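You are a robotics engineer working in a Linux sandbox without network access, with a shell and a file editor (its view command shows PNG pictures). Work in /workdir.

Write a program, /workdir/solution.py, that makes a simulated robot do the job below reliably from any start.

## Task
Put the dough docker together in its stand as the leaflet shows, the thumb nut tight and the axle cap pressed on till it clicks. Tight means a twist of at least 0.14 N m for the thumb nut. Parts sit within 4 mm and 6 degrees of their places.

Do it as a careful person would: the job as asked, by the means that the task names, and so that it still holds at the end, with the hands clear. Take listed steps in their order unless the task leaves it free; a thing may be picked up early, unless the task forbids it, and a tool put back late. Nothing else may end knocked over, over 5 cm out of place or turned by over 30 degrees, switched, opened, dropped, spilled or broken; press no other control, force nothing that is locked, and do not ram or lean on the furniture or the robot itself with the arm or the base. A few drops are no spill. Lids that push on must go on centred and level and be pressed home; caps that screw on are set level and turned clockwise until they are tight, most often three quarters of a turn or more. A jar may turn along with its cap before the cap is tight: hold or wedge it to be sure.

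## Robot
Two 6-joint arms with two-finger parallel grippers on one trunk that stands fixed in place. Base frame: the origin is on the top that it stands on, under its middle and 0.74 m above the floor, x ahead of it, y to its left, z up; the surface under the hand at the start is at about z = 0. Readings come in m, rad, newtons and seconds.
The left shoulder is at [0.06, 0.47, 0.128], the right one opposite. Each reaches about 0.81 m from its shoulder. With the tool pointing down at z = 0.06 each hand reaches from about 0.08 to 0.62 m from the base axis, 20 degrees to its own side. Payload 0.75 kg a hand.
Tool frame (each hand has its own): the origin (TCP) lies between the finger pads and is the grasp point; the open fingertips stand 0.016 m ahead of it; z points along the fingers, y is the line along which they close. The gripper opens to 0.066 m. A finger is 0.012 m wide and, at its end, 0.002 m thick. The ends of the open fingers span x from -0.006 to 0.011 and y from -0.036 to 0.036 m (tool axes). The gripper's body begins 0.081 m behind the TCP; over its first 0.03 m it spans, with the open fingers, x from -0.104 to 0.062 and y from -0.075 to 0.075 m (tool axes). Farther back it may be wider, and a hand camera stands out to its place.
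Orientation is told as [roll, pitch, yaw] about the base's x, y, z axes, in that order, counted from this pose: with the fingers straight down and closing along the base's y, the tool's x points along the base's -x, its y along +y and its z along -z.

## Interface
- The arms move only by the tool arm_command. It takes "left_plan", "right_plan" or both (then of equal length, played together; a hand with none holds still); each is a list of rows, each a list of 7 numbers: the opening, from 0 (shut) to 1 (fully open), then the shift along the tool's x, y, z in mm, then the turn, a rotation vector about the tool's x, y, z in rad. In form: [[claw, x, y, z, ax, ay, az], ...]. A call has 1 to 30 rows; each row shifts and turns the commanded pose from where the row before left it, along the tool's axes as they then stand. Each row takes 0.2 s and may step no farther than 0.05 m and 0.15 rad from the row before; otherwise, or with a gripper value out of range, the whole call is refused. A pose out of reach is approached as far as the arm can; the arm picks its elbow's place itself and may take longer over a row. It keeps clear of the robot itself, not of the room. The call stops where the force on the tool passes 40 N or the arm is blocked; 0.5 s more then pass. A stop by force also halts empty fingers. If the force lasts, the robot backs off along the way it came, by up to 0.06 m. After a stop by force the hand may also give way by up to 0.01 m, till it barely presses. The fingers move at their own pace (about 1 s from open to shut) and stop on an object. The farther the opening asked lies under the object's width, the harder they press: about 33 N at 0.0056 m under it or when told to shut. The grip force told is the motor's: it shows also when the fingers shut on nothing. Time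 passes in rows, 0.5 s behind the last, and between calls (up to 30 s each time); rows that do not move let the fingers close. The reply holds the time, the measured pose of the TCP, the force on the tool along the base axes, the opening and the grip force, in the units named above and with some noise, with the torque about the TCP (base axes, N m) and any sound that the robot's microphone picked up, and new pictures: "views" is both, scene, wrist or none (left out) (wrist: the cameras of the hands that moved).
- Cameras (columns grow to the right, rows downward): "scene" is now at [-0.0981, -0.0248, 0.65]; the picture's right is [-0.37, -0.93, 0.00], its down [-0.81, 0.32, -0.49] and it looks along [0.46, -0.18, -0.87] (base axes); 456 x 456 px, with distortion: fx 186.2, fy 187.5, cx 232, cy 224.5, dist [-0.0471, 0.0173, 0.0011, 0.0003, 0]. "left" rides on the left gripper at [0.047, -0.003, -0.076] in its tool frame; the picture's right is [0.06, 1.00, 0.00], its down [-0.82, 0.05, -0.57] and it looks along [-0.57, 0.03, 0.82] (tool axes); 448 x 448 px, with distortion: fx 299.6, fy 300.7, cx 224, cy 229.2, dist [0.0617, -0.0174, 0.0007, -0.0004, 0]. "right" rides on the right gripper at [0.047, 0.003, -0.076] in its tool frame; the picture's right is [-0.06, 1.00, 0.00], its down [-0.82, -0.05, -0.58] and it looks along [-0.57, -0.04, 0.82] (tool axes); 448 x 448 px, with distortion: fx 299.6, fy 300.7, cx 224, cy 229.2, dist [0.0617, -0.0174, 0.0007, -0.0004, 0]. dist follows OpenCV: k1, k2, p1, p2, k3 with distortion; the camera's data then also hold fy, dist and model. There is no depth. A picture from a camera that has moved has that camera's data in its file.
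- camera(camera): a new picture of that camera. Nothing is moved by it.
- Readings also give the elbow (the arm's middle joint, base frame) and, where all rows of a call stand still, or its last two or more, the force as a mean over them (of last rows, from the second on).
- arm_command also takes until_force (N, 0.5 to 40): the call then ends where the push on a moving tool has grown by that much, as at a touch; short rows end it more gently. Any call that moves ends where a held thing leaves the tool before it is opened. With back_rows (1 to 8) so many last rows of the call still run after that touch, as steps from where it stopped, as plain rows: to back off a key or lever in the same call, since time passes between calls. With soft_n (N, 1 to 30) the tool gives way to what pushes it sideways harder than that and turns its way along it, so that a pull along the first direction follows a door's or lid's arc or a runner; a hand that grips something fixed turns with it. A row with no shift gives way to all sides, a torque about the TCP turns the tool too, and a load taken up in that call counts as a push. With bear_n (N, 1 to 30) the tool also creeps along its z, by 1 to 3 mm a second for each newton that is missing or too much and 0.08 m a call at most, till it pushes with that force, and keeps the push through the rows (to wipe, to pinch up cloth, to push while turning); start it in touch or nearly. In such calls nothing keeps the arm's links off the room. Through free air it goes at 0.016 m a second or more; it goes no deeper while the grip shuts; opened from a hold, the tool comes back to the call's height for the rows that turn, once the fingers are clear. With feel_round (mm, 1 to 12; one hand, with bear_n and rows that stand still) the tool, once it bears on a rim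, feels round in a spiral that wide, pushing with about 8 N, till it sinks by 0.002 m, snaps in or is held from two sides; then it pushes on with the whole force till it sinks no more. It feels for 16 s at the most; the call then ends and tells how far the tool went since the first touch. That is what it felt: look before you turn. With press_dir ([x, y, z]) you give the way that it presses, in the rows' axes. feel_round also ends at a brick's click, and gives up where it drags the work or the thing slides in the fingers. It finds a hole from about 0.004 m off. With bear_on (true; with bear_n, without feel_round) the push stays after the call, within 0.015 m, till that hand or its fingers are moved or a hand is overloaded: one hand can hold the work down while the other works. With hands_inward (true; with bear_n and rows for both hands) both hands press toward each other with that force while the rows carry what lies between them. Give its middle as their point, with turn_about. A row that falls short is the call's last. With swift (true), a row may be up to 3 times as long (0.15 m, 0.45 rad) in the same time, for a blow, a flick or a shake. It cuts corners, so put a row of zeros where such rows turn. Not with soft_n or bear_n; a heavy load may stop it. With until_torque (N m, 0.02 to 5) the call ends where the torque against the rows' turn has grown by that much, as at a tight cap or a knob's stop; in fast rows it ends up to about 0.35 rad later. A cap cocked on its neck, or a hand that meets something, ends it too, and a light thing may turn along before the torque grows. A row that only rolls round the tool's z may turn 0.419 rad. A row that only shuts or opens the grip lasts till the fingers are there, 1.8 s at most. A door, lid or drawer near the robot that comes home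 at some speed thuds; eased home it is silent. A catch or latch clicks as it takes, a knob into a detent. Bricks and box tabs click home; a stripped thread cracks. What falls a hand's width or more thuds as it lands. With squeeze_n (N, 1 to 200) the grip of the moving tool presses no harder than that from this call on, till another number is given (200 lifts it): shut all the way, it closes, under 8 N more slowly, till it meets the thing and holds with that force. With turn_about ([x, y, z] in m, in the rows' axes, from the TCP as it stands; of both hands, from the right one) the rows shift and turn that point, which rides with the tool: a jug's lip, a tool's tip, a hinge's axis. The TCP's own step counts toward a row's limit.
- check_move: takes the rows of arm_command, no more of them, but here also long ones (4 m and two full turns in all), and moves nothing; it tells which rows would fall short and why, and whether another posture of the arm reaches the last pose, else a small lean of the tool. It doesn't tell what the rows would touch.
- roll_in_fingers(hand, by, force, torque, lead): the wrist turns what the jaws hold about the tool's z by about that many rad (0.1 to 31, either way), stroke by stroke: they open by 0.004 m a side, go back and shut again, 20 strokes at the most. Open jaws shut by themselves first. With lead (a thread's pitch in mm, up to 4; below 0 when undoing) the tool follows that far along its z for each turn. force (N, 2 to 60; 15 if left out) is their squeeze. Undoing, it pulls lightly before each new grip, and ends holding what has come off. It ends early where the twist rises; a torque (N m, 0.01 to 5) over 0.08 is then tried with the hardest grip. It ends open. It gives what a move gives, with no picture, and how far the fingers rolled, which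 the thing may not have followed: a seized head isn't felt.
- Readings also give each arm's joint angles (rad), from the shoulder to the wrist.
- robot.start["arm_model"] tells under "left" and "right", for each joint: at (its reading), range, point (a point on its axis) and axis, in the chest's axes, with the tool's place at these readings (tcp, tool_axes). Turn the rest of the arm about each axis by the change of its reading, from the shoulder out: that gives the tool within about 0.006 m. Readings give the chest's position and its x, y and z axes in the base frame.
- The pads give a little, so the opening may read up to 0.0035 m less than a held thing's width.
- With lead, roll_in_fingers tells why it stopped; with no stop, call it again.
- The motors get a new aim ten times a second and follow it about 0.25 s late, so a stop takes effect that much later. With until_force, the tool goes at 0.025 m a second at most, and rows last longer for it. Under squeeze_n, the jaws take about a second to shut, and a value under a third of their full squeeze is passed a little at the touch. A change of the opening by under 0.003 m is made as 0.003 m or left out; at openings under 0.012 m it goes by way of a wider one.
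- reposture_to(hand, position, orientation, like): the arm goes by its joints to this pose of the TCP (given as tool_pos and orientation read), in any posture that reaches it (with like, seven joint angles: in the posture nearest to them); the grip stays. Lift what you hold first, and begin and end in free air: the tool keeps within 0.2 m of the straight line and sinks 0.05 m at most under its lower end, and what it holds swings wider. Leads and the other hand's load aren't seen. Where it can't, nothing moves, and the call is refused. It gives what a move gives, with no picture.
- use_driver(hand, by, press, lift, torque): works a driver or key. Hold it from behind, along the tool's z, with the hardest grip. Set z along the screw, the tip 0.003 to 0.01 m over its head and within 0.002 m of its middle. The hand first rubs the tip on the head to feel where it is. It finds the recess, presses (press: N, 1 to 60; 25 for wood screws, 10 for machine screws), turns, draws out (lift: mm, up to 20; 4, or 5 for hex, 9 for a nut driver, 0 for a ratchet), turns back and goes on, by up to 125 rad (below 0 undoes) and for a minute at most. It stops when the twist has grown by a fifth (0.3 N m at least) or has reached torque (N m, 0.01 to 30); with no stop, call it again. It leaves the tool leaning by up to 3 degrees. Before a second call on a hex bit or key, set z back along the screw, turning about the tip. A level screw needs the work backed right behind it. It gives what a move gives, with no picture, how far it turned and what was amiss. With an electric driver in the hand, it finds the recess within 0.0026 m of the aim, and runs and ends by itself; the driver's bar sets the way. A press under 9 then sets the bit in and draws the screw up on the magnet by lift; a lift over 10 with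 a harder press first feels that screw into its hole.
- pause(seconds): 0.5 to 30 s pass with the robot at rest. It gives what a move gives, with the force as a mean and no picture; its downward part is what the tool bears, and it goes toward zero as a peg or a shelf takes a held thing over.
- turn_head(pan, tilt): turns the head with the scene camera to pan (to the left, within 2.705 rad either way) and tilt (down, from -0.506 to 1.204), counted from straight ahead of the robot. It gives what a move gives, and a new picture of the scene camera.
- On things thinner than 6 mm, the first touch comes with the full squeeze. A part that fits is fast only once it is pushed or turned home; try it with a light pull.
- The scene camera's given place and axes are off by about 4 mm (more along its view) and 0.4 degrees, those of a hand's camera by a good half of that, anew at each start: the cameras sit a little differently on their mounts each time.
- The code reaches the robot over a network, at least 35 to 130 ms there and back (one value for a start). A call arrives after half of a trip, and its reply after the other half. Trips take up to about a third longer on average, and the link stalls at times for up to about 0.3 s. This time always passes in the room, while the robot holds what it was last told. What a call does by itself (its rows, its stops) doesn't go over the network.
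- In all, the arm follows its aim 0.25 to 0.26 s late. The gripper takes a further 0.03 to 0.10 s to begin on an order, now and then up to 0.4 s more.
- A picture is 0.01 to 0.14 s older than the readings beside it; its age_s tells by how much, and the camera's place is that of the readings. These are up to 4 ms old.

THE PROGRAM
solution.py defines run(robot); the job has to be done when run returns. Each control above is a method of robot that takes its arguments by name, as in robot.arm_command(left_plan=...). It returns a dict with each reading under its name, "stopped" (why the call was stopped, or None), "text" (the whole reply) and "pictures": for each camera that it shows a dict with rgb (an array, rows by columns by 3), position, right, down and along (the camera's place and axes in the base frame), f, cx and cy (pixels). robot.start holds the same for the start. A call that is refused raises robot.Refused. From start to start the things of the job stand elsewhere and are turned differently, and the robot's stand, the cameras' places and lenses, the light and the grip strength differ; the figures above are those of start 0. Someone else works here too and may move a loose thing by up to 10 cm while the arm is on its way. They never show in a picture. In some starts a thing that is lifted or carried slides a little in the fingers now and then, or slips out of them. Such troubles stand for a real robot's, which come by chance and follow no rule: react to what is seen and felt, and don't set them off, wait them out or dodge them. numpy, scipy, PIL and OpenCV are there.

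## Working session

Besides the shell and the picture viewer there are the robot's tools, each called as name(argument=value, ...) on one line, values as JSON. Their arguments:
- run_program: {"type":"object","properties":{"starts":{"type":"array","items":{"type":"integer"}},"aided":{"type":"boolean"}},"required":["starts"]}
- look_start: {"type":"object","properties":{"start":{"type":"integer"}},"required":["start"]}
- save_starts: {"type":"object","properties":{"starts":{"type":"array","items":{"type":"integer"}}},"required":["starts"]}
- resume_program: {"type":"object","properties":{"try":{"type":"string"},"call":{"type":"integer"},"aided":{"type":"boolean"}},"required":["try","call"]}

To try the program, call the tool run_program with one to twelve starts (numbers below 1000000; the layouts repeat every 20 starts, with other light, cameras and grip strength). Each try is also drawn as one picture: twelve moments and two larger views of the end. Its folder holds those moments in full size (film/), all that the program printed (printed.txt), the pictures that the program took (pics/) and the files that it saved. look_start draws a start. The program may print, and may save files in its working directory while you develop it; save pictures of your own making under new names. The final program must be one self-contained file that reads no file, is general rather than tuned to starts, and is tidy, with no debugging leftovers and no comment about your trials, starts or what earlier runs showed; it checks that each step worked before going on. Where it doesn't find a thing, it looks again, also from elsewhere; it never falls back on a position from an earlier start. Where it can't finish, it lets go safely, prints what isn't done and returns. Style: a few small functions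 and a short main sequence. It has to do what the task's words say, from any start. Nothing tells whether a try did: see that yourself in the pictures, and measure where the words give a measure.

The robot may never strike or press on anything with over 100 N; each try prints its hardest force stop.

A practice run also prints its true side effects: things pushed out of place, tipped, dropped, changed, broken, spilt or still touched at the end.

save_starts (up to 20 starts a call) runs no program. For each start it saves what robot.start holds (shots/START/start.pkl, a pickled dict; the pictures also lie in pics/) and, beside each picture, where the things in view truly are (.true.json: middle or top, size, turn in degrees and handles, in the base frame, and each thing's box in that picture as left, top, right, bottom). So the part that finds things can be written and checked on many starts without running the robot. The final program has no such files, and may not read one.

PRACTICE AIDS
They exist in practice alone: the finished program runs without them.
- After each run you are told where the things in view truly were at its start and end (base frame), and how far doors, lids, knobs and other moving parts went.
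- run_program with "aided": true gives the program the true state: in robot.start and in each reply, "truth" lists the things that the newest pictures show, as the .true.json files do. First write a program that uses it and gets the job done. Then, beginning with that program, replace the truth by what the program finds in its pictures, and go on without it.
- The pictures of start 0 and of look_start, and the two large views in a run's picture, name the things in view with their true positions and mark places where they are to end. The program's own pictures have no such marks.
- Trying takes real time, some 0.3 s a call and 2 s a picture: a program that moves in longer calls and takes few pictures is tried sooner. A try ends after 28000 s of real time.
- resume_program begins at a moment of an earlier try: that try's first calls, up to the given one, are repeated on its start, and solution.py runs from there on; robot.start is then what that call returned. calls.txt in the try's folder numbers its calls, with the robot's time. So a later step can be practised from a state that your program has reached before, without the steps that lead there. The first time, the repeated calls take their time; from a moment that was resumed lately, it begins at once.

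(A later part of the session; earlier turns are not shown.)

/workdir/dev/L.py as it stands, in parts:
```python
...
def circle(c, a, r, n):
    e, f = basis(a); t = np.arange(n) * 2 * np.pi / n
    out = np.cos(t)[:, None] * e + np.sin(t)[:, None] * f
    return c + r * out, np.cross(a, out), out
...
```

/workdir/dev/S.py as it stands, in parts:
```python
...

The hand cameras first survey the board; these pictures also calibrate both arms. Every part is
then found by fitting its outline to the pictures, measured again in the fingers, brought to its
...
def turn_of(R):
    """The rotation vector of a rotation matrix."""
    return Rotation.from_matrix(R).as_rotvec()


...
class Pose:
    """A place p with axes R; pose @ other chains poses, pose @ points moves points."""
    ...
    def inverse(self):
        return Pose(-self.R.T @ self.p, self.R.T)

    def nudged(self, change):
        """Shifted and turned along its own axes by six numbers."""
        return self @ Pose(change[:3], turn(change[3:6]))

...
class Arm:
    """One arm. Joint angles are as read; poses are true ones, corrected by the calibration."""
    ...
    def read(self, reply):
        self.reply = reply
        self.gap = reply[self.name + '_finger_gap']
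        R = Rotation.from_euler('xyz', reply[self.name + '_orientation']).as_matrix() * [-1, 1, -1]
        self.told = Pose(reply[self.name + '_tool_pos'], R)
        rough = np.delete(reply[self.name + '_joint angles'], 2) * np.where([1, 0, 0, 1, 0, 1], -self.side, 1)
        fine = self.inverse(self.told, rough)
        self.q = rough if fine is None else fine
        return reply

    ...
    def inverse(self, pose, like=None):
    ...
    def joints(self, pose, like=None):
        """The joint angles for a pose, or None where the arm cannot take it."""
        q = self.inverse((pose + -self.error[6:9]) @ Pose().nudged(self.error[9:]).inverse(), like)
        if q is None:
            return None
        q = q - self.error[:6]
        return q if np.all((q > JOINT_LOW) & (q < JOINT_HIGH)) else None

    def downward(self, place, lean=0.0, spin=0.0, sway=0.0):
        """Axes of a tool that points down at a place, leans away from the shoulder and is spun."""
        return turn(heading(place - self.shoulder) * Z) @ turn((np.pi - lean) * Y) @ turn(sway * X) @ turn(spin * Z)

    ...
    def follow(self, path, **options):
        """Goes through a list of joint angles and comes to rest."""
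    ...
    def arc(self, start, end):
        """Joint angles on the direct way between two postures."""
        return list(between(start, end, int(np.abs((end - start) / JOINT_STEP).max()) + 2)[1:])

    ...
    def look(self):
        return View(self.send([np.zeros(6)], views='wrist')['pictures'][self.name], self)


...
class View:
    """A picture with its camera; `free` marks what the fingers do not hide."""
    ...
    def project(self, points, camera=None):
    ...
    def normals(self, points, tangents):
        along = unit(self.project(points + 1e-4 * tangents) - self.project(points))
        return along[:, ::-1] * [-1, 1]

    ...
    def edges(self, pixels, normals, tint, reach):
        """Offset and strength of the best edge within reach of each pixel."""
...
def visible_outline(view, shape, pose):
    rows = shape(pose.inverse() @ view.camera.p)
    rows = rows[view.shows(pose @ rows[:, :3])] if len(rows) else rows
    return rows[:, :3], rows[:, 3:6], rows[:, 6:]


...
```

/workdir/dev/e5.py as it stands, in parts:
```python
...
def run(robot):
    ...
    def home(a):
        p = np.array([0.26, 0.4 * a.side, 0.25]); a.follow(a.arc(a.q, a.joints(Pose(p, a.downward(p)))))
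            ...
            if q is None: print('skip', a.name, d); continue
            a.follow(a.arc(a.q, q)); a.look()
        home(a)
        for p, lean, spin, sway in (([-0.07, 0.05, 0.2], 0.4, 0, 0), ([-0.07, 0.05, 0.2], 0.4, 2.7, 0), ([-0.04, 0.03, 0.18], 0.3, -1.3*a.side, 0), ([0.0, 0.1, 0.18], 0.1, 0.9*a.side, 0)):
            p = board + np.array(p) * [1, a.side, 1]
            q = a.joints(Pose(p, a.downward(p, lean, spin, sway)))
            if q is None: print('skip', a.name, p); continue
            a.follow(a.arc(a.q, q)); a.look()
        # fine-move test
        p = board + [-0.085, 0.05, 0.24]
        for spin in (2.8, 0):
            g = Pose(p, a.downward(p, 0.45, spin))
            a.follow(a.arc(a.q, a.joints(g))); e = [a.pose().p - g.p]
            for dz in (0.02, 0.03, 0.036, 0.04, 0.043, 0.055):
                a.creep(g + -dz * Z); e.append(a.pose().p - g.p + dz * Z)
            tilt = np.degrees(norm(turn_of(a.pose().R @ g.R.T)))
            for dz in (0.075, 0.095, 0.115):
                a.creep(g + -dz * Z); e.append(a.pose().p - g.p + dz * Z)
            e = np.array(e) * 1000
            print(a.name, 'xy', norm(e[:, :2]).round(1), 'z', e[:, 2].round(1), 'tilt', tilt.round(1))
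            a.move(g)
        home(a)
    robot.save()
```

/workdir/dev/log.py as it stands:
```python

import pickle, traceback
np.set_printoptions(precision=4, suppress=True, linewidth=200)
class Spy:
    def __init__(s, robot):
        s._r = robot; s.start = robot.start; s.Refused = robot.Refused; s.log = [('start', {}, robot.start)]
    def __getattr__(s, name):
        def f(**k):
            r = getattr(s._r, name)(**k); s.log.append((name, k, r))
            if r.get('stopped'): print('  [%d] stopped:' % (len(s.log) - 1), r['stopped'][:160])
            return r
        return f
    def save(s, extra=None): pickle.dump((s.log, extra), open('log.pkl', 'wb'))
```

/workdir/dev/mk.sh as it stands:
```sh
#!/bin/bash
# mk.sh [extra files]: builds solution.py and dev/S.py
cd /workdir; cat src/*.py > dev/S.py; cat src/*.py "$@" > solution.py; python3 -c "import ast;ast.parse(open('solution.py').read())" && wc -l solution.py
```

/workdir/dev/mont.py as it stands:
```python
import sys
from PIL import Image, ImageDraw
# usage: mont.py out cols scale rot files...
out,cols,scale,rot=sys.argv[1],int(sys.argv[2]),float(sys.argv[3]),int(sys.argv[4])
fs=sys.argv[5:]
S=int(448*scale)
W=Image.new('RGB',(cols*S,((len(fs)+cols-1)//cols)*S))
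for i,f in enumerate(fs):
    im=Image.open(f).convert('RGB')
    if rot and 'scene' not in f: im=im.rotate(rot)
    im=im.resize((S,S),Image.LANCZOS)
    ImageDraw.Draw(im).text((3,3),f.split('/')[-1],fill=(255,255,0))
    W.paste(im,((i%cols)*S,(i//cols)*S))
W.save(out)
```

```bash
cd /workdir && cat > tmp/lag2.py <<'E'
import sys; sys.path.insert(0,'dev')
from S import *
import pickle
np.set_printoptions(precision=1, suppress=True, linewidth=200)
log,_=pickle.load(open(sys.argv[1]+'/log.pkl','rb'))
class R: start=log[0][2]
h='right'
a=Arm(R,h); cmd=a.told
for i,(n,k,r) in enumerate(log):
    if h+'_plan' not in k: continue
    for row in k[h+'_plan']: cmd=cmd.nudged(np.r_[np.array(row[1:4])/1000,row[4:]])
    a.read(r); qc=a.inverse(cmd,a.q); d=cmd.inverse()@a.told
    if i<36 or 45<i<58 or 67<i<80 or i>88: print(i,len(k[h+'_plan']),'p',d.p*1000,'r',turn_of(d.R)*1000,'lag',(a.q-qc)*1000, r['right_ft_force'])
E
python3 tmp/lag2.py runs/008_start1 | sed 's/  */ /g'
```

```text
1 16 p [3.7 1. 0. ] r [10.8 7.2 8. ] lag [ 7.9 -9.1 12.5 -11.3 3.7 12.6] [-3.3, -9.8, -8.4]
2 3 p [-2.2 0.5 10.7] r [ 9. 36. 0.4] lag [ 6.2 27.7 -1.4 -9.7 9.6 4.6] [5.4, 13.8, 7.3]
3 1 p [-2.2 0.6 10.8] r [ 9. 36. 0.4] lag [ 6.5 27.8 -1.1 -9.6 9.2 5. ] [5.3, 13.2, 6.9]
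4 1 p [-2.9 0.7 10.5] r [ 9. 32. 0.4] lag [ 6.9 27.9 -2.3 -9.6 6.3 5.5] [3.9, 10.4, 5.0]
5 1 p [-3.4 0.7 9.5] r [11. 31. 0.4] lag [ 7.8 29.8 -8.2 -11.6 9.3 6.1] [4.6, 12.2, 6.6]
6 1 p [-3.3 0.6 10.3] r [ 9. 34. 0.4] lag [ 6.5 31.1 -7.3 -9.6 10.1 5.2] [4.8, 12.8, 6.6]
7 1 p [-3.2 0.5 10.1] r [11. 32. 0.4] lag [ 7.2 29.8 -6.2 -11.6 8.3 5.7] [4.3, 11.2, 6.5]
8 1 p [-3.4 0.5 8.1] r [11. 31. 0.4] lag [ 7.4 30.9 -14.5 -11.6 14.4 5.8] [3.5, 7.2, 3.4]
9 1 p [-3.9 0.5 9.5] r [11. 31. 0.4] lag [ 7.4 32.3 -11.5 -11.6 10.1 6. ] [4.9, 11.8, 6.2]
10 1 p [-3.2 0.6 10.8] r [ 9. 34. 0.4] lag [ 6.6 31.5 -6.1 -9.5 8.5 5.6] [6.2, 13.2, 5.9]
11 1 p [-3. 0.8 11.2] r [ 9. 36. 0.4] lag [ 7. 32.1 -5.5 -9.5 9.3 6. ] [3.8, 12.3, 6.1]
12 1 p [-3. 0.7 10.9] r [ 9. 34. 0.4] lag [ 6.7 30.8 -4.8 -9.5 7.9 5.8] [5.2, 12.6, 5.9]
13 1 p [-2.7 0.7 10.9] r [11. 34. 0.4] lag [ 7.7 29.9 -3.6 -11.5 7.6 6.7] [4.1, 12.7, 7.0]
14 1 p [-2.6 0.7 11.1] r [ 9. 34. 0.4] lag [ 6.7 29.8 -2.8 -9.5 6.9 6. ] [5.5, 12.2, 6.0]
15 1 p [-2.8 0.5 10.6] r [ 9. 34. 0.4] lag [ 6.4 30.8 -5.9 -9.5 8.9 5.7] [5.4, 12.4, 6.0]
16 1 p [-3.4 0.6 9.8] r [11. 31. 0.4] lag [ 7.6 31.1 -8.8 -11.5 8.6 6.8] [3.8, 11.3, 5.2]
17 1 p [-3.1 0.6 11. ] r [10. 32. 0.4] lag [ 7. 30.9 -4.6 -10.5 5.6 6.4] [4.8, 12.3, 5.6]
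18 1 p [-2.6 0.6 10.8] r [11. 34. 0.4] lag [ 7.6 30.7 -5. -11.5 8.2 6.9] [5.3, 13.0, 5.4]
19 1 p [-2.9 0.7 9.6] r [11. 30. 0.4] lag [ 7.8 29.2 -7. -11.4 7.7 7.2] [5.0, 10.6, 5.2]
20 1 p [-2.6 0.4 9.5] r [ 9. 32. 0.4] lag [ 6. 29.8 -8.2 -9.4 10.2 5.7] [3.4, 11.3, 5.6]
21 1 p [-2.6 0.4 11.1] r [ 9. 32. 0.4] lag [ 6.1 29.6 -2.5 -9.4 4.8 5.8] [3.8, 12.2, 5.1]
22 1 p [-2.6 0. 10.2] r [11. 32. 0.4] lag [ 6. 29.9 -6. -11.4 7.9 5.7] [3.7, 12.5, 5.8]
23 5 p [ 3. -0.5 3.1] r [11.2 3. -4.6] lag [ 4.4 -12.9 28.3 -11.7 -12.4 -3.6] [-4.8, -11.5, -8.3]
24 3 p [-4.2 0.3 9.9] r [11.5 29.7 -1. ] lag [ 6.7 30.8 -8.3 -11.8 7.3 3.1] [5.2, 10.4, 7.0]
25 1 p [-4.2 0.6 10.6] r [11.5 31.7 -1. ] lag [ 7.4 32.1 -7.6 -11.7 7.3 3.8] [5.2, 12.3, 7.0]
26 1 p [-4. 1. 10.] r [13.5 33.7 -3.1] lag [ 9.5 33.3 -11.4 -13.7 11.8 3.6] [5.6, 13.0, 6.6]
27 1 p [-4.1 0.6 11.5] r [13.5 34.7 -3.1] lag [ 8.5 33.4 -6.3 -13.7 7.7 2.8] [4.6, 13.4, 7.3]
28 1 p [-4. 0.9 11.2] r [13.5 34.7 -3.1] lag [ 9.3 33.5 -7.5 -13.7 8.8 3.6] [5.0, 12.9, 6.9]
29 1 p [-4.3 0.6 11. ] r [13.5 34.7 -3.1] lag [ 8.5 34.8 -9.9 -13.7 9.9 2.9] [4.9, 12.5, 6.2]
30 1 p [-4.3 0.7 12.4] r [13.5 36.7 -3.1] lag [ 8.6 36. -6.8 -13.6 7.6 3.2] [5.1, 13.5, 6.8]
31 1 p [-3.8 0.5 11.8] r [13.5 36.7 -3.1] lag [ 8.1 34.6 -6.9 -13.6 9.1 2.8] [5.4, 13.1, 6.0]
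32 1 p [-3.7 0.7 11.9] r [13.5 34.7 -3.1] lag [ 8.6 32.8 -4.1 -13.6 6.1 3.3] [5.2, 13.0, 6.1]
33 1 p [-3.4 0.8 10.7] r [13.5 34.7 -3.1] lag [ 8.8 32.5 -7.8 -13.6 10.1 3.7] [4.4, 12.7, 5.9]
34 1 p [-3.9 0.8 10. ] r [13.5 33.7 -3.1] lag [ 8.8 34.1 -12.3 -13.6 12. 3.7] [5.1, 11.7, 5.2]
35 1 p [-3.6 0.7 11.4] r [13.5 36.7 -3.1] lag [ 8.6 34.8 -8.5 -13.6 10.5 3.6] [4.7, 13.4, 7.1]
46 3 p [-1.7 0.9 11. ] r [ 8.1 31.6 5.4] lag [ 7.1 21.7 8.2 -8.8 1.5 10.5] [4.3, 12.7, 6.0]
47 8 p [-2.2 0.8 8.9] r [ 8. 27.6 -1.6] lag [ 6.7 22.2 0.4 -8.7 4.9 3.2] [3.8, 8.2, 4.1]
48 8 p [-2.3 0.7 6.9] r [ 8. 26.6 -1.6] lag [ 6.5 23.4 -8.1 -8.7 11.1 3. ] [3.1, 7.5, 3.7]
49 8 p [-2. 0.7 9.6] r [ 8. 29.6 -2.6] lag [ 6.5 22.7 2.1 -8.7 4.7 2.1] [4.1, 10.8, 6.5]
50 8 p [-2.5 0.6 7.6] r [ 8. 24.6 -3.6] lag [ 6.1 22.6 -4.9 -8.6 6.8 0.8] [2.2, 7.7, 3.6]
51 8 p [-2.6 0.5 8.2] r [ 8. 25.6 -1.6] lag [ 6. 23.3 -3.8 -8.6 6. 2.7] [3.4, 10.0, 5.2]
52 8 p [-2.9 0.4 7.9] r [ 8. 25.6 -1.6] lag [ 5.7 24.7 -6.7 -8.6 7.5 2.5] [3.8, 9.5, 5.6]
53 8 p [-2.8 0.6 9.1] r [ 8. 27.6 -1.6] lag [ 6.2 25.4 -3.6 -8.6 5.6 3.1] [4.8, 9.7, 5.4]
54 8 p [-2.5 0.5 9.1] r [ 8. 27.6 -3.6] lag [ 5.9 24.4 -2.2 -8.6 5.3 0.8] [3.2, 9.3, 4.8]
55 8 p [-2.2 0.6 9.5] r [ 8. 29.6 -3.6] lag [ 6.2 24.9 -1.6 -8.7 6.1 1.2] [4.0, 10.5, 6.2]
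56 8 p [-2.1 0.7 7.6] r [ 8. 27.6 -3.6] lag [ 6.3 23.9 -6.3 -8.6 9.8 1.4] [2.4, 11.5, 5.4]
57 8 p [-2.1 0.5 8.6] r [ 8. 29.6 -3.6] lag [ 5.8 25. -4.4 -8.6 8.8 0.9] [3.5, 10.9, 5.8]
68 3 p [-3.4 3.5 9.5] r [12.6 32.7 2.2] lag [ 15.5 30.3 -8.9 -13.1 11.1 14.9] [3.7, 13.5, 8.0]
69 1 p [-3.5 3.6 8.6] r [12.6 32.7 2.2] lag [ 15.8 31.2 -13.1 -13.1 14.5 15.2] [4.6, 12.6, 6.9]
70 1 p [-3. 2.5 9.7] r [12.6 34.7 2.2] lag [ 13.2 30.4 -8.2 -13.1 12.4 12.7] [5.3, 12.9, 6.5]
71 1 p [-3.3 2.6 10.7] r [12.6 32.7 2.2] lag [ 13.3 29.6 -3.8 -13.1 6.8 12.9] [4.4, 12.8, 7.3]
72 1 p [-3.2 2.5 11.5] r [12.6 32.7 2.2] lag [ 13.2 28.7 0.1 -13. 3.8 12.9] [5.2, 13.0, 6.1]
73 1 p [-2.9 2.4 11. ] r [12.6 34.7 2.2] lag [ 12.9 29.8 -3.1 -13. 7.8 12.7] [4.2, 13.1, 6.9]
74 1 p [-3.5 1.9 9.6] r [12.6 31.7 2.2] lag [ 11.6 30.8 -9.1 -13. 9.9 11.5] [3.0, 12.3, 7.0]
75 1 p [-3.5 1.5 10.9] r [12.6 32.7 2.2] lag [ 10.7 30.7 -4.6 -13. 6.5 10.7] [3.9, 13.6, 7.0]
76 1 p [-3.4 1.6 10.7] r [12.6 32.7 2.2] lag [ 10.9 30.7 -5.3 -13. 7.1 11. ] [3.8, 13.3, 6.2]
77 1 p [-3.5 1. 10.1] r [12.6 31.7 2.2] lag [ 9.3 30.7 -7.3 -13. 8.2 9.5] [3.5, 11.9, 5.6]
78 1 p [-3.3 0.9 10.6] r [12.6 32.7 2.2] lag [ 9.2 30.8 -5.7 -13. 7.5 9.5] [4.1, 12.8, 5.4]
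79 1 p [-3.1 0.8 10.3] r [12.6 31.7 2.2] lag [ 9. 29.5 -5. -12.9 7.1 9.3] [5.5, 12.0, 5.2]
89 1 p [-2.8 0.9 9.6] r [12.6 29.7 2.2] lag [ 9. 29. -6.6 -12.9 7.2 10.2] [5.2, 10.0, 4.9]
90 1 p [-2.7 0.9 9.6] r [12.6 29.7 2.2] lag [ 9.1 28.5 -6. -12.9 7. 10.3] [4.2, 10.8, 4.8]
91 1 p [-2.7 0.9 9.6] r [12.6 29.7 2.2] lag [ 9.1 28.5 -6. -12.9 7. 10.3] [4.8, 9.7, 4.1]
92 1 p [-2.6 1. 9.6] r [12.6 29.7 2.2] lag [ 9.3 28.1 -5.4 -12.9 6.9 10.4] [3.8, 9.1, 4.5]
93 1 p [-2.5 0.9 9.5] r [12.6 29.7 2.2] lag [ 9.2 27.7 -5.3 -12.9 7.1 10.4] [3.2, 9.4, 3.9]
94 1 p [-2.4 1. 9.5] r [12.6 27.7 2.2] lag [ 9.4 26.2 -3.3 -12.9 4.6 10.6] [4.1, 8.5, 3.1]
95 1 p [-2.3 1. 9.5] r [12.6 27.7 2.2] lag [ 9.3 25.9 -2.8 -12.9 4.5 10.5] [2.9, 7.7, 3.3]
96 1 p [-2.3 1.1 9.4] r [12.6 27.7 2.2] lag [ 9.6 25.8 -3. -12.9 4.8 10.7] [3.0, 8.5, 3.1]
97 1 p [-2.5 1.3 9.6] r [12.6 27.7 2.2] lag [ 10. 26.3 -3. -12.9 4.3 11.2] [2.1, 6.4, 1.1]
98 1 p [-2.5 1.3 9.5] r [12.6 27.7 2.2] lag [ 10. 26.3 -3.4 -12.9 4.7 11.2] [3.3, 7.5, 2.3]
```

```bash
cd /workdir && ls runs/007_start0/pics/*.png | sed -n 4,30p | xargs python3 dev/mont.py tmp/m.png 7 0.6 180
```

```text
(no output)
```

View /workdir/tmp/m.png

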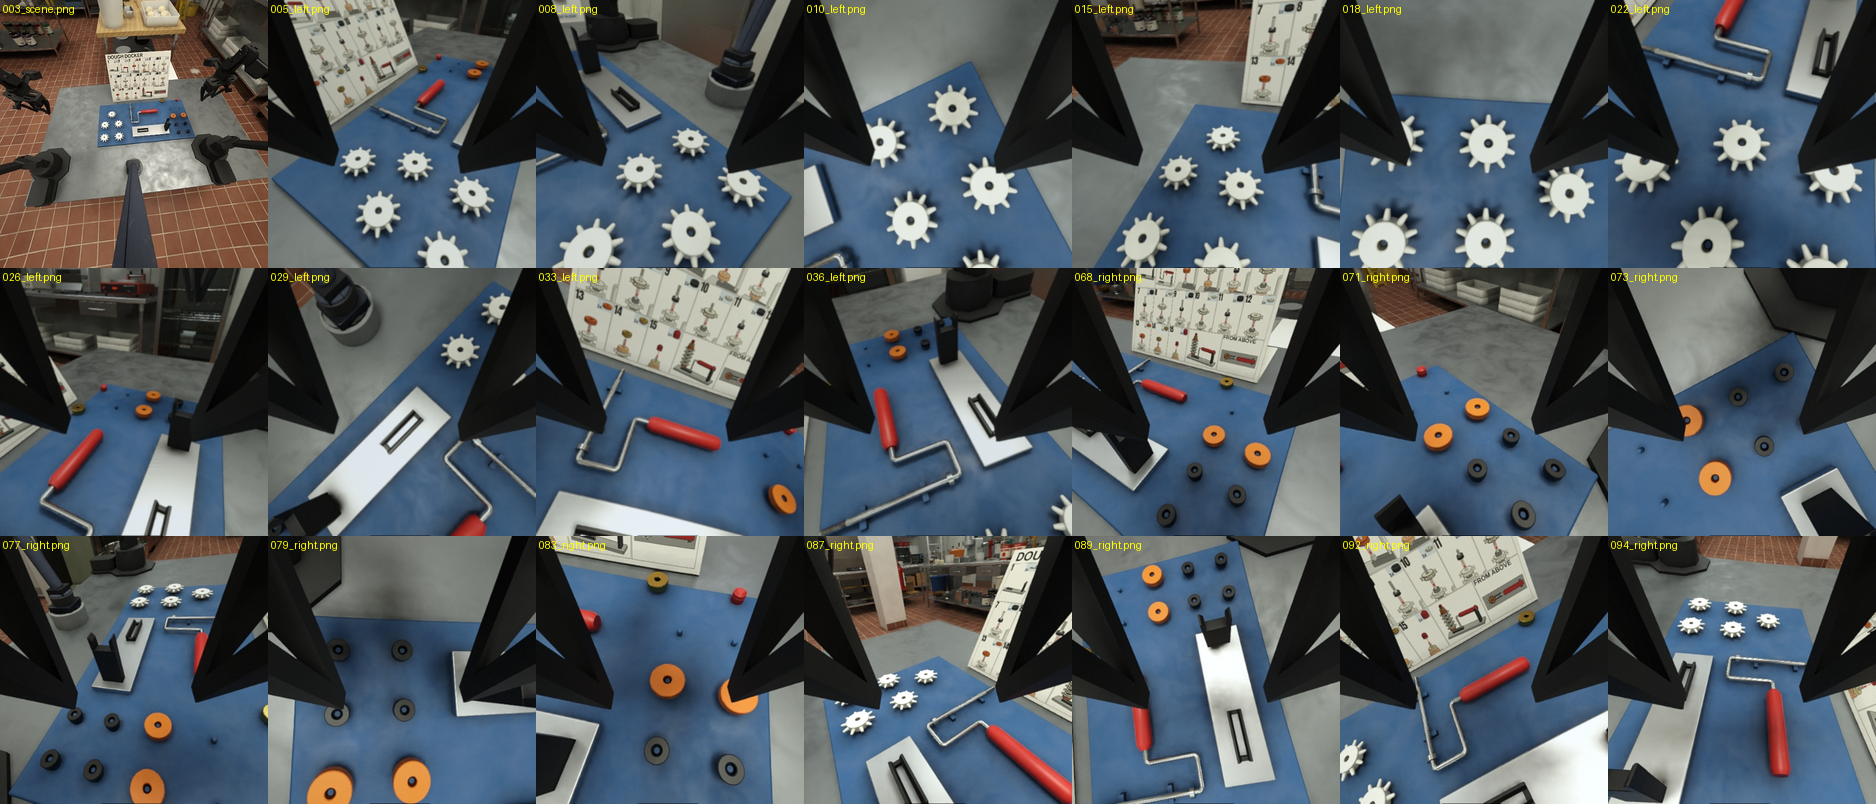

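```bash
cd /workdir && python3 - <<'E'
s=open('dev/e5.py').read()
i=s.index("        # fine-move test"); j=s.index("        home(a)\n    robot.save()")
s=s[:i]+"""        if a.side<0:
            for t,spin in ((board+[0.16,-0.2,0],0.0),(board+[0.16,-0.3,0],-1.5),(board+[0.1,-0.3,0],2.7)):
                R = a.downward(t, 0.1, spin, 0)
                q = a.joints(Pose(t - R @ (a.mount.p + 0.25 * np.array([-0.3, 0, 0.95])), R))
                if q is not None: a.follow(a.arc(a.q, q)); a.look()
"""+s[j:]
s=s.replace("    robot.save()","    robot.camera(camera='scene'); robot.save()")
open('dev/e5.py','w').write(s)
E
dev/mk.sh dev/log.py dev/e5.py
```

```text
423 solution.py
```

run_program(starts=[6,9,10,13,14,12,23,28], aided=true)

```text
start 6: the program ran to its end; ended at 150 s after 58 calls; force stops 0; side effects: none; picture: runs/009_start6/film.png
truly, at the start (base frame, m): docker frame middle [0.319, -0.054, 0.024], turned -90.0 degrees; end disc middle [0.26, -0.25, 0.025], turned -90.0 degrees; pin wheel middle [0.145, 0.212, 0.026], turned -90.0 degrees; spacer middle [0.135, -0.255, 0.025], turned -90.0 degrees; pin wheel middle [0.145, 0.122, 0.026], turned -90.0 degrees; spacer middle [0.135, -0.318, 0.025], turned -90.0 degrees; pin wheel middle [0.235, 0.212, 0.026], turned -90.0 degrees; spacer middle [0.195, -0.255, 0.025], turned -90.0 degrees; pin wheel middle [0.235, 0.122, 0.026], turned -90.0 degrees; spacer middle [0.195, -0.318, 0.025], turned -90.0 degrees; pin wheel middle [0.315, 0.167, 0.026], turned -90.0 degrees; end disc middle [0.26, -0.322, 0.025], turned -90.0 degrees; thumb nut middle [0.335, -0.184, 0.019], turned -32.0 degrees; axle cap middle [0.445, -0.267, 0.01], turned -164.0 degrees; docker stand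 middle [0.17, -0.08, 0.064], turned -90.0 degrees; dough docker leaflet middle [0.545, -0.05, 0.133], turned -90.0 degrees
truly, at the end (base frame, m): docker frame middle [0.319, -0.054, 0.024], turned -90.0 degrees; end disc middle [0.26, -0.25, 0.025], turned -90.0 degrees; pin wheel middle [0.145, 0.212, 0.026], turned -90.0 degrees; spacer middle [0.135, -0.255, 0.025], turned -90.0 degrees; pin wheel middle [0.145, 0.122, 0.026], turned -90.0 degrees; spacer middle [0.135, -0.318, 0.025], turned -90.0 degrees; pin wheel middle [0.235, 0.212, 0.026], turned -90.0 degrees; spacer middle [0.195, -0.255, 0.025], turned -90.0 degrees; pin wheel middle [0.235, 0.122, 0.026], turned -90.0 degrees; spacer middle [0.195, -0.318, 0.025], turned -90.0 degrees; pin wheel middle [0.315, 0.167, 0.026], turned -90.0 degrees; end disc middle [0.26, -0.322, 0.025], turned -90.0 degrees; thumb nut middle [0.335, -0.184, 0.019], turned -32.0 degrees; axle cap middle [0.445, -0.267, 0.01], turned -164.0 degrees; docker stand middle [0.17, -0.08, 0.064], turned -90.0 degrees; docker drying board middle [0.255, -0.05, 0.014], turned -90.0 degrees
board 0.255 -0.051 0.619 0.321 89.7

start 9: the program ran to its end; ended at 150 s after 58 calls; force stops 0; side effects: none; picture: runs/009_start9/film.png
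truly, at the start (base frame, m): docker frame middle [0.319, -0.054, 0.024], turned -90.0 degrees; end disc middle [0.26, -0.25, 0.025], turned -90.0 degrees; pin wheel middle [0.145, 0.212, 0.026], turned -90.0 degrees; spacer middle [0.135, -0.255, 0.025], turned -90.0 degrees; pin wheel middle [0.145, 0.122, 0.026], turned -90.0 degrees; spacer middle [0.135, -0.318, 0.025], turned -90.0 degrees; pin wheel middle [0.235, 0.212, 0.026], turned -90.0 degrees; spacer middle [0.195, -0.255, 0.025], turned -90.0 degrees; pin wheel middle [0.235, 0.122, 0.026], turned -90.0 degrees; spacer middle [0.195, -0.318, 0.025], turned -90.0 degrees; pin wheel middle [0.315, 0.167, 0.026], turned -90.0 degrees; end disc middle [0.26, -0.322, 0.025], turned -90.0 degrees; thumb nut middle [0.394, -0.265, 0.019], turned -68.0 degrees; axle cap middle [0.349, -0.395, 0.009], turned 161.0 degrees
truly, at the end (base frame, m): docker frame middle [0.319, -0.054, 0.024], turned -90.0 degrees; end disc middle [0.26, -0.25, 0.025], turned -90.0 degrees; pin wheel middle [0.145, 0.212, 0.026], turned -90.0 degrees; spacer middle [0.135, -0.255, 0.025], turned -90.0 degrees; pin wheel middle [0.145, 0.122, 0.026], turned -90.0 degrees; spacer middle [0.135, -0.318, 0.025], turned -90.0 degrees; pin wheel middle [0.235, 0.212, 0.026], turned -90.0 degrees; spacer middle [0.195, -0.255, 0.025], turned -90.0 degrees; pin wheel middle [0.235, 0.122, 0.026], turned -90.0 degrees; spacer middle [0.195, -0.318, 0.025], turned -90.0 degrees; pin wheel middle [0.315, 0.167, 0.026], turned -90.0 degrees; end disc middle [0.26, -0.322, 0.025], turned -90.0 degrees; thumb nut middle [0.394, -0.265, 0.019], turned -68.0 degrees; axle cap middle [0.349, -0.395, 0.009], turned 161.0 degrees; docker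 stand middle [0.17, -0.08, 0.064], turned -90.0 degrees; docker drying board middle [0.255, -0.05, 0.014], turned -90.0 degrees
board 0.258 -0.05 0.325 0.625 0.5

start 10: the program ran to its end; ended at 150 s after 58 calls; force stops 0; side effects: none; picture: runs/009_start10/film.png
truly, at the start (base frame, m): docker frame middle [0.319, -0.054, 0.024], turned -90.0 degrees; end disc middle [0.26, -0.25, 0.025], turned -90.0 degrees; pin wheel middle [0.145, 0.212, 0.026], turned -90.0 degrees; spacer middle [0.135, -0.255, 0.025], turned -90.0 degrees; pin wheel middle [0.145, 0.122, 0.026], turned -90.0 degrees; spacer middle [0.135, -0.318, 0.025], turned -90.0 degrees; pin wheel middle [0.235, 0.212, 0.026], turned -90.0 degrees; spacer middle [0.195, -0.255, 0.025], turned -90.0 degrees; pin wheel middle [0.235, 0.122, 0.026], turned -90.0 degrees; spacer middle [0.195, -0.318, 0.025], turned -90.0 degrees; pin wheel middle [0.315, 0.167, 0.026], turned -90.0 degrees; end disc middle [0.26, -0.322, 0.025], turned -90.0 degrees; thumb nut middle [0.338, -0.266, 0.019], turned -46.0 degrees; axle cap middle [0.44, -0.216, 0.01], turned -21.0 degrees
truly, at the end (base frame, m): docker frame middle [0.319, -0.054, 0.024], turned -90.0 degrees; end disc middle [0.26, -0.25, 0.025], turned -90.0 degrees; pin wheel middle [0.145, 0.212, 0.026], turned -90.0 degrees; spacer middle [0.135, -0.255, 0.025], turned -90.0 degrees; pin wheel middle [0.145, 0.122, 0.026], turned -90.0 degrees; spacer middle [0.135, -0.318, 0.025], turned -90.0 degrees; pin wheel middle [0.235, 0.212, 0.026], turned -90.0 degrees; spacer middle [0.195, -0.255, 0.025], turned -90.0 degrees; pin wheel middle [0.235, 0.122, 0.026], turned -90.0 degrees; spacer middle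 [0.195, -0.318, 0.025], turned -90.0 degrees; pin wheel middle [0.315, 0.167, 0.026], turned -90.0 degrees; end disc middle [0.26, -0.322, 0.025], turned -90.0 degrees; thumb nut middle [0.338, -0.266, 0.019], turned -46.0 degrees; axle cap middle [0.44, -0.216, 0.01], turned -21.0 degrees; docker stand middle [0.17, -0.08, 0.064], turned -90.0 degrees; docker drying board middle [0.255, -0.05, 0.014], turned -90.0 degrees
board 0.253 -0.045 0.624 0.321 90.0

start 13: the program ran to its end; ended at 154 s after 59 calls; force stops 0; side effects: none; picture: runs/009_start13/film.png
truly, at the start (base frame, m): docker frame middle [0.319, -0.054, 0.024], turned -90.0 degrees; end disc middle [0.26, -0.25, 0.025], turned -90.0 degrees; pin wheel middle [0.145, 0.212, 0.026], turned -90.0 degrees; spacer middle [0.135, -0.255, 0.025], turned -90.0 degrees; pin wheel middle [0.145, 0.122, 0.026], turned -90.0 degrees; spacer middle [0.135, -0.318, 0.025], turned -90.0 degrees; pin wheel middle [0.235, 0.212, 0.026], turned -90.0 degrees; spacer middle [0.195, -0.255, 0.025], turned -90.0 degrees; pin wheel middle [0.235, 0.122, 0.026], turned -90.0 degrees; spacer middle [0.195, -0.318, 0.025], turned -90.0 degrees; pin wheel middle [0.315, 0.167, 0.026], turned -90.0 degrees; end disc middle [0.26, -0.322, 0.025], turned -90.0 degrees; thumb nut middle [0.239, -0.188, 0.019], turned 21.0 degrees; axle cap middle [0.303, -0.297, 0.021], turned 16.0 degrees; docker stand middle [0.17, -0.08, 0.064], turned -90.0 degrees; docker drying board middle [0.255, -0.05, 0.014], turned -90.0 degrees
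truly, at the end (base frame, m): docker frame middle [0.319, -0.054, 0.024], turned -90.0 degrees; end disc middle [0.26, -0.25, 0.025], turned -90.0 degrees; pin wheel middle [0.145, 0.212, 0.026], turned -90.0 degrees; spacer middle [0.135, -0.255, 0.025], turned -90.0 degrees; pin wheel middle [0.145, 0.122, 0.026], turned -90.0 degrees; spacer middle [0.135, -0.318, 0.025], turned -90.0 degrees; pin wheel middle [0.235, 0.212, 0.026], turned -90.0 degrees; spacer middle [0.195, -0.255, 0.025], turned -90.0 degrees; pin wheel middle [0.235, 0.122, 0.026], turned -90.0 degrees; spacer middle [0.195, -0.318, 0.025], turned -90.0 degrees; pin wheel middle [0.315, 0.167, 0.026], turned -90.0 degrees; end disc middle [0.26, -0.322, 0.025], turned -90.0 degrees; thumb nut middle [0.239, -0.188, 0.019], turned 21.0 degrees; axle cap middle [0.303, -0.297, 0.021], turned 16.0 degrees; docker stand middle [0.17, -0.08, 0.064], turned -90.0 degrees; docker drying board middle [0.255, -0.05, 0.014], turned -90.0 degrees
board 0.252 -0.047 0.615 0.321 89.7

start 14: the program ran to its end; ended at 151 s after 58 calls; force stops 0; side effects: none; picture: runs/009_start14/film.png
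truly, at the start (base frame, m): docker frame middle [0.369, -0.104, 0.024], turned -90.0 degrees; end disc middle [0.31, -0.3, 0.025], turned -90.0 degrees; pin wheel middle [0.195, 0.162, 0.026], turned -90.0 degrees; spacer middle [0.185, -0.305, 0.025], turned -90.0 degrees; pin wheel middle [0.195, 0.072, 0.026], turned -90.0 degrees; spacer middle [0.185, -0.368, 0.025], turned -90.0 degrees; pin wheel middle [0.285, 0.162, 0.026], turned -90.0 degrees; spacer middle [0.245, -0.305, 0.025], turned -90.0 degrees; pin wheel middle [0.285, 0.072, 0.026], turned -90.0 degrees; spacer middle [0.245, -0.368, 0.025], turned -90.0 degrees; pin wheel middle [0.365, 0.117, 0.026], turned -90.0 degrees; end disc middle [0.31, -0.372, 0.025], turned -90.0 degrees; thumb nut middle [0.394, -0.234, 0.019], turned 41.0 degrees; axle cap middle [0.325, -0.429, 0.009], turned 3.0 degrees; docker stand middle [0.22, -0.13, 0.064], turned -90.0 degrees; docker drying board middle [0.305, -0.1, 0.014], turned -90.0 degrees
truly, at the end (base frame, m): docker frame middle [0.369, -0.104, 0.024], turned -90.0 degrees; end disc middle [0.31, -0.3, 0.025], turned -90.0 degrees; pin wheel middle [0.195, 0.162, 0.026], turned -90.0 degrees; spacer middle [0.185, -0.305, 0.025], turned -90.0 degrees; pin wheel middle [0.195, 0.072, 0.026], turned -90.0 degrees; spacer middle [0.185, -0.368, 0.025], turned -90.0 degrees; pin wheel middle [0.285, 0.162, 0.026], turned -90.0 degrees; spacer middle [0.245, -0.305, 0.025], turned -90.0 degrees; pin wheel middle [0.285, 0.072, 0.026], turned -90.0 degrees; spacer middle [0.245, -0.368, 0.025], turned -90.0 degrees; pin wheel middle [0.365, 0.117, 0.026], turned -90.0 degrees; end disc middle [0.31, -0.372, 0.025], turned -90.0 degrees; thumb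 nut middle [0.394, -0.234, 0.019], turned 41.0 degrees; axle cap middle [0.325, -0.429, 0.009], turned 3.0 degrees; docker stand middle [0.22, -0.13, 0.064], turned -90.0 degrees; docker drying board middle [0.305, -0.1, 0.014], turned -90.0 degrees
board 0.307 -0.102 0.319 0.615 0.5

start 12: the program ran to its end; ended at 152 s after 58 calls; force stops 0; side effects: none; picture: runs/009_start12/film.png
truly, at the start (base frame, m): docker frame middle [0.369, -0.054, 0.024], turned -90.0 degrees; end disc middle [0.31, -0.25, 0.025], turned -90.0 degrees; pin wheel middle [0.195, 0.212, 0.026], turned -90.0 degrees; spacer middle [0.185, -0.255, 0.025], turned -90.0 degrees; pin wheel middle [0.195, 0.122, 0.026], turned -90.0 degrees; spacer middle [0.185, -0.318, 0.025], turned -90.0 degrees; pin wheel middle [0.285, 0.212, 0.026], turned -90.0 degrees; spacer middle [0.245, -0.255, 0.025], turned -90.0 degrees; pin wheel middle [0.285, 0.122, 0.026], turned -90.0 degrees; spacer middle [0.245, -0.318, 0.025], turned -90.0 degrees; pin wheel middle [0.365, 0.167, 0.026], turned -90.0 degrees; end disc middle [0.31, -0.322, 0.025], turned -90.0 degrees; thumb nut middle [0.369, -0.22, 0.019], turned -144.0 degrees; axle cap middle [0.416, -0.327, 0.021], turned 45.0 degrees; docker drying board middle [0.305, -0.05, 0.014], turned -90.0 degrees; docker stand middle [0.22, -0.08, 0.064], turned -90.0 degrees
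truly, at the end (base frame, m): docker frame middle [0.369, -0.054, 0.024], turned -90.0 degrees; end disc middle [0.31, -0.25, 0.025], turned -90.0 degrees; pin wheel middle [0.195, 0.212, 0.026], turned -90.0 degrees; spacer middle [0.185, -0.255, 0.025], turned -90.0 degrees; pin wheel middle [0.195, 0.122, 0.026], turned -90.0 degrees; spacer middle [0.185, -0.318, 0.025], turned -90.0 degrees; pin wheel middle [0.285, 0.212, 0.026], turned -90.0 degrees; spacer middle [0.245, -0.255, 0.025], turned -90.0 degrees; pin wheel middle [0.285, 0.122, 0.026], turned -90.0 degrees; spacer middle [0.245, -0.318, 0.025], turned -90.0 degrees; pin wheel middle [0.365, 0.167, 0.026], turned -90.0 degrees; end disc middle [0.31, -0.322, 0.025], turned -90.0 degrees; thumb nut middle [0.369, -0.22, 0.019], turned -144.0 degrees; axle cap middle [0.416, -0.327, 0.021], turned 45.0 degrees; docker stand middle [0.22, -0.08, 0.064], turned -90.0 degrees; docker drying board middle [0.305, -0.05, 0.014], turned -90.0 degrees
board 0.301 -0.045 0.612 0.315 90.0

start 23: the program ran to its end; ended at 148 s after 59 calls; force stops 0; side effects: none; picture: runs/009_start23/film.png
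truly, at the start (base frame, m): docker frame middle [0.369, -0.104, 0.024], turned -90.0 degrees; end disc middle [0.31, -0.3, 0.025], turned -90.0 degrees; pin wheel middle [0.195, 0.162, 0.026], turned -90.0 degrees; spacer middle [0.185, -0.305, 0.025], turned -90.0 degrees; pin wheel middle [0.195, 0.072, 0.026], turned -90.0 degrees; spacer middle [0.185, -0.368, 0.025], turned -90.0 degrees; pin wheel middle [0.285, 0.162, 0.026], turned -90.0 degrees; spacer middle [0.245, -0.305, 0.025], turned -90.0 degrees; pin wheel middle [0.285, 0.072, 0.026], turned -90.0 degrees; spacer middle [0.245, -0.368, 0.025], turned -90.0 degrees; pin wheel middle [0.365, 0.117, 0.026], turned -90.0 degrees; end disc middle [0.31, -0.372, 0.025], turned -90.0 degrees; thumb nut middle [0.365, -0.287, 0.019], turned -83.0 degrees; axle cap middle [0.516, -0.367, 0.009], turned 98.0 degrees; docker stand middle [0.22, -0.13, 0.064], turned -90.0 degrees; docker drying board middle [0.305, -0.1, 0.014], turned -90.0 degrees
truly, at the end (base frame, m): docker frame middle [0.369, -0.104, 0.024], turned -90.0 degrees; end disc middle [0.31, -0.3, 0.025], turned -90.0 degrees; pin wheel middle [0.195, 0.162, 0.026], turned -90.0 degrees; spacer middle [0.185, -0.305, 0.025], turned -90.0 degrees; pin wheel middle [0.195, 0.072, 0.026], turned -90.0 degrees; spacer middle [0.185, -0.368, 0.025], turned -90.0 degrees; pin wheel middle [0.285, 0.162, 0.026], turned -90.0 degrees; spacer middle [0.245, -0.305, 0.025], turned -90.0 degrees; pin wheel middle [0.285, 0.072, 0.026], turned -90.0 degrees; spacer middle [0.245, -0.368, 0.025], turned -90.0 degrees; pin wheel middle [0.365, 0.117, 0.026], turned -90.0 degrees; end disc middle [0.31, -0.372, 0.025], turned -90.0 degrees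; thumb nut middle [0.365, -0.287, 0.019], turned -83.0 degrees; axle cap middle [0.516, -0.367, 0.009], turned 98.0 degrees; docker stand middle [0.22, -0.13, 0.064], turned -90.0 degrees; docker drying board middle [0.305, -0.1, 0.014], turned -90.0 degrees
board 0.305 -0.098 0.32 0.61 0.3

start 28: the program ran to its end; ended at 150 s after 58 calls; force stops 0; side effects: none; picture: runs/009_start28/film.png
truly, at the start (base frame, m): docker frame middle [0.319, -0.054, 0.024], turned -90.0 degrees; end disc middle [0.26, -0.25, 0.025], turned -90.0 degrees; pin wheel middle [0.145, 0.212, 0.026], turned -90.0 degrees; spacer middle [0.135, -0.255, 0.025], turned -90.0 degrees; pin wheel middle [0.145, 0.122, 0.026], turned -90.0 degrees; spacer middle [0.135, -0.318, 0.025], turned -90.0 degrees; pin wheel middle [0.235, 0.212, 0.026], turned -90.0 degrees; spacer middle [0.195, -0.255, 0.025], turned -90.0 degrees; pin wheel middle [0.235, 0.122, 0.026], turned -90.0 degrees; spacer middle [0.195, -0.318, 0.025], turned -90.0 degrees; pin wheel middle [0.315, 0.167, 0.026], turned -90.0 degrees; end disc middle [0.26, -0.322, 0.025], turned -90.0 degrees; thumb nut middle [0.322, -0.231, 0.019], turned -34.0 degrees; axle cap middle [0.365, -0.414, 0.009], turned 178.0 degrees
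truly, at the end (base frame, m): docker frame middle [0.319, -0.054, 0.024], turned -90.0 degrees; end disc middle [0.26, -0.25, 0.025], turned -90.0 degrees; pin wheel middle [0.145, 0.212, 0.026], turned -90.0 degrees; spacer middle [0.135, -0.255, 0.025], turned -90.0 degrees; pin wheel middle [0.145, 0.122, 0.026], turned -90.0 degrees; spacer middle [0.135, -0.318, 0.025], turned -90.0 degrees; pin wheel middle [0.235, 0.212, 0.026], turned -90.0 degrees; spacer middle [0.195, -0.255, 0.025], turned -90.0 degrees; pin wheel middle [0.235, 0.122, 0.026], turned -90.0 degrees; spacer middle [0.195, -0.318, 0.025], turned -90.0 degrees; pin wheel middle [0.315, 0.167, 0.026], turned -90.0 degrees; end disc middle [0.26, -0.322, 0.025], turned -90.0 degrees; thumb nut middle [0.322, -0.231, 0.019], turned -34.0 degrees; axle cap middle [0.365, -0.414, 0.009], turned 178.0 degrees; docker stand middle [0.17, -0.08, 0.064], turned -90.0 degrees; docker drying board middle [0.255, -0.05, 0.014], turned -90.0 degrees
board 0.264 -0.044 0.321 0.616 0.4
```

```bash
cd /workdir && cat > dev/data.py <<'E'
import sys; sys.path.insert(0,'/workdir/dev')
from S import *
import S, pickle, glob
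np.set_printoptions(precision=4, suppress=True, linewidth=200)
def load(run):
    log,extra=pickle.load(open(f'/workdir/runs/{run}/log.pkl','rb')); return log,extra
class Fake:
    def __init__(s,log): s.start=log[0][2]
def truth(log,upto=None):
    T={}
    for n,k,r in log[:upto]:
        for t in r.get('truth',[]): T[(t['name'],)+(tuple(t['centre'][:2]) if t['name'] in('spacer','end disc','pin wheel') else ())]=t
    return list(T.values())
def show(v,k=1,gamma=.7):
    im=((np.clip(v.image,0,255)/255)**gamma*255).astype(np.uint8)
    return cv2.resize(im,None,fx=k,fy=k,interpolation=cv2.INTER_CUBIC)
def sheet(ims,path,cols=None):
    cols=cols or max(1,min(len(ims),1900//ims[0].shape[1])); ims=[cv2.resize(np.ascontiguousarray(i),ims[0].shape[1::-1]) for i in ims]
    ims=ims+[ims[0]*0]*(-len(ims)%cols)
    cv2.imwrite(path,np.vstack([np.hstack(ims[i:i+cols]) for i in range(0,len(ims),cols)])[...,::-1])
def overlay(v,items,size=380,margin=12,centre=None,half=None,label='',gamma=.7,raw=None,dots=True):
    """items: (shape,pose) pairs; crops round them"""
    P=[]
    for shape,pose in items:
        p,t,tint=visible_outline(v,shape,pose)
        if len(p):
            uv=v.project(pose@p); off,pw=v.edges(uv,v.normals(pose@p,t@pose.R.T),tint,1.5); P.append(np.c_[uv,(np.abs(off)<.8)&(pw>2.4)])
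    P=np.vstack(P) if P else np.zeros((0,3))
    if centre is None:
        centre=(P[:,:2].min(0)+P[:,:2].max(0))/2 if len(P) else np.array([224,224.])
    if half is None: half=np.ptp(P[:,:2],axis=0).max()/2+margin if len(P) else 224
    k=size/2/half; A=np.array([[-k,0,size/2+k*centre[0]],[0,-k,size/2+k*centre[1]]])
    if not v.arm: A=np.array([[k,0,size/2-k*centre[0]],[0,k,size/2-k*centre[1]]])
    im=cv2.warpAffine(((np.clip(v.raw if hasattr(v,'raw') else v.image,0,255)/255)**gamma*255).astype(np.uint8),A,(size,size),flags=cv2.INTER_CUBIC)
    if dots:
        for u,w,g in P: cv2.circle(im,tuple(int(round(x*8)) for x in A@[u,w,1]),9,(0,255,0) if g else (255,0,255),-1,cv2.LINE_AA,3)
    cv2.putText(im,str(label),(3,12),0,.42,(255,255,0))
    return im
def views_of(log,arms=None,lo=0,hi=None):
    arms=arms or {h:Arm(Fake(log),h) for h in ('left','right')}
    for i,(n,k,r) in list(enumerate(log))[lo:hi]:
        for h,a in arms.items():
            if h+'_tool_pos' in r: a.read(r)
            if i and h in r.get('pictures',{}):
                v=View(r['pictures'][h],a); v.raw=r['pictures'][h]['rgb']; v.i=i; yield v
E
python3 - <<'E'
import sys; sys.path.insert(0,'/workdir/dev')
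from data import *
ims=[]
for st in (6,10,9,14,23,28):
    log,_=load(f'009_start{st}'); c=[t for t in truth(log) if t['name']=='axle cap'][0]; print(st,c)
    V=[v for v in views_of(log) if v.arm.name=='right'][-3:]
    for v in V: ims.append(overlay(v,[],300,centre=v.project(np.array(c['centre'])),half=55,label=st))
sheet(ims,'tmp/m.png',6)
E
```

```text
6 {'name': 'axle cap', 'centre': [0.445, -0.267, 0.01], 'size': [0.018, 0.018, 0.017], 'yaw': -164.0, 'tilt': 139, 'foot_top_z': [-0.004, 0.024]}
10 {'name': 'axle cap', 'centre': [0.44, -0.216, 0.01], 'size': [0.018, 0.018, 0.017], 'yaw': -21.0, 'tilt': 160, 'foot_top_z': [-0.003, 0.022]}
9 {'name': 'axle cap', 'centre': [0.349, -0.395, 0.009], 'size': [0.018, 0.018, 0.017], 'yaw': 161.0, 'tilt': 180, 'foot_top_z': [0.0, 0.017]}
14 {'name': 'axle cap', 'centre': [0.325, -0.429, 0.009], 'size': [0.018, 0.018, 0.017], 'yaw': 3.0, 'tilt': 90, 'foot_top_z': [-0.002, 0.019]}
23 {'name': 'axle cap', 'centre': [0.516, -0.367, 0.009], 'size': [0.018, 0.018, 0.017], 'yaw': 98.0, 'tilt': 89, 'foot_top_z': [-0.004, 0.021]}
28 {'name': 'axle cap', 'centre': [0.365, -0.414, 0.009], 'size': [0.018, 0.018, 0.017], 'yaw': 178.0, 'tilt': 90, 'foot_top_z': [-0.001, 0.019]}
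```

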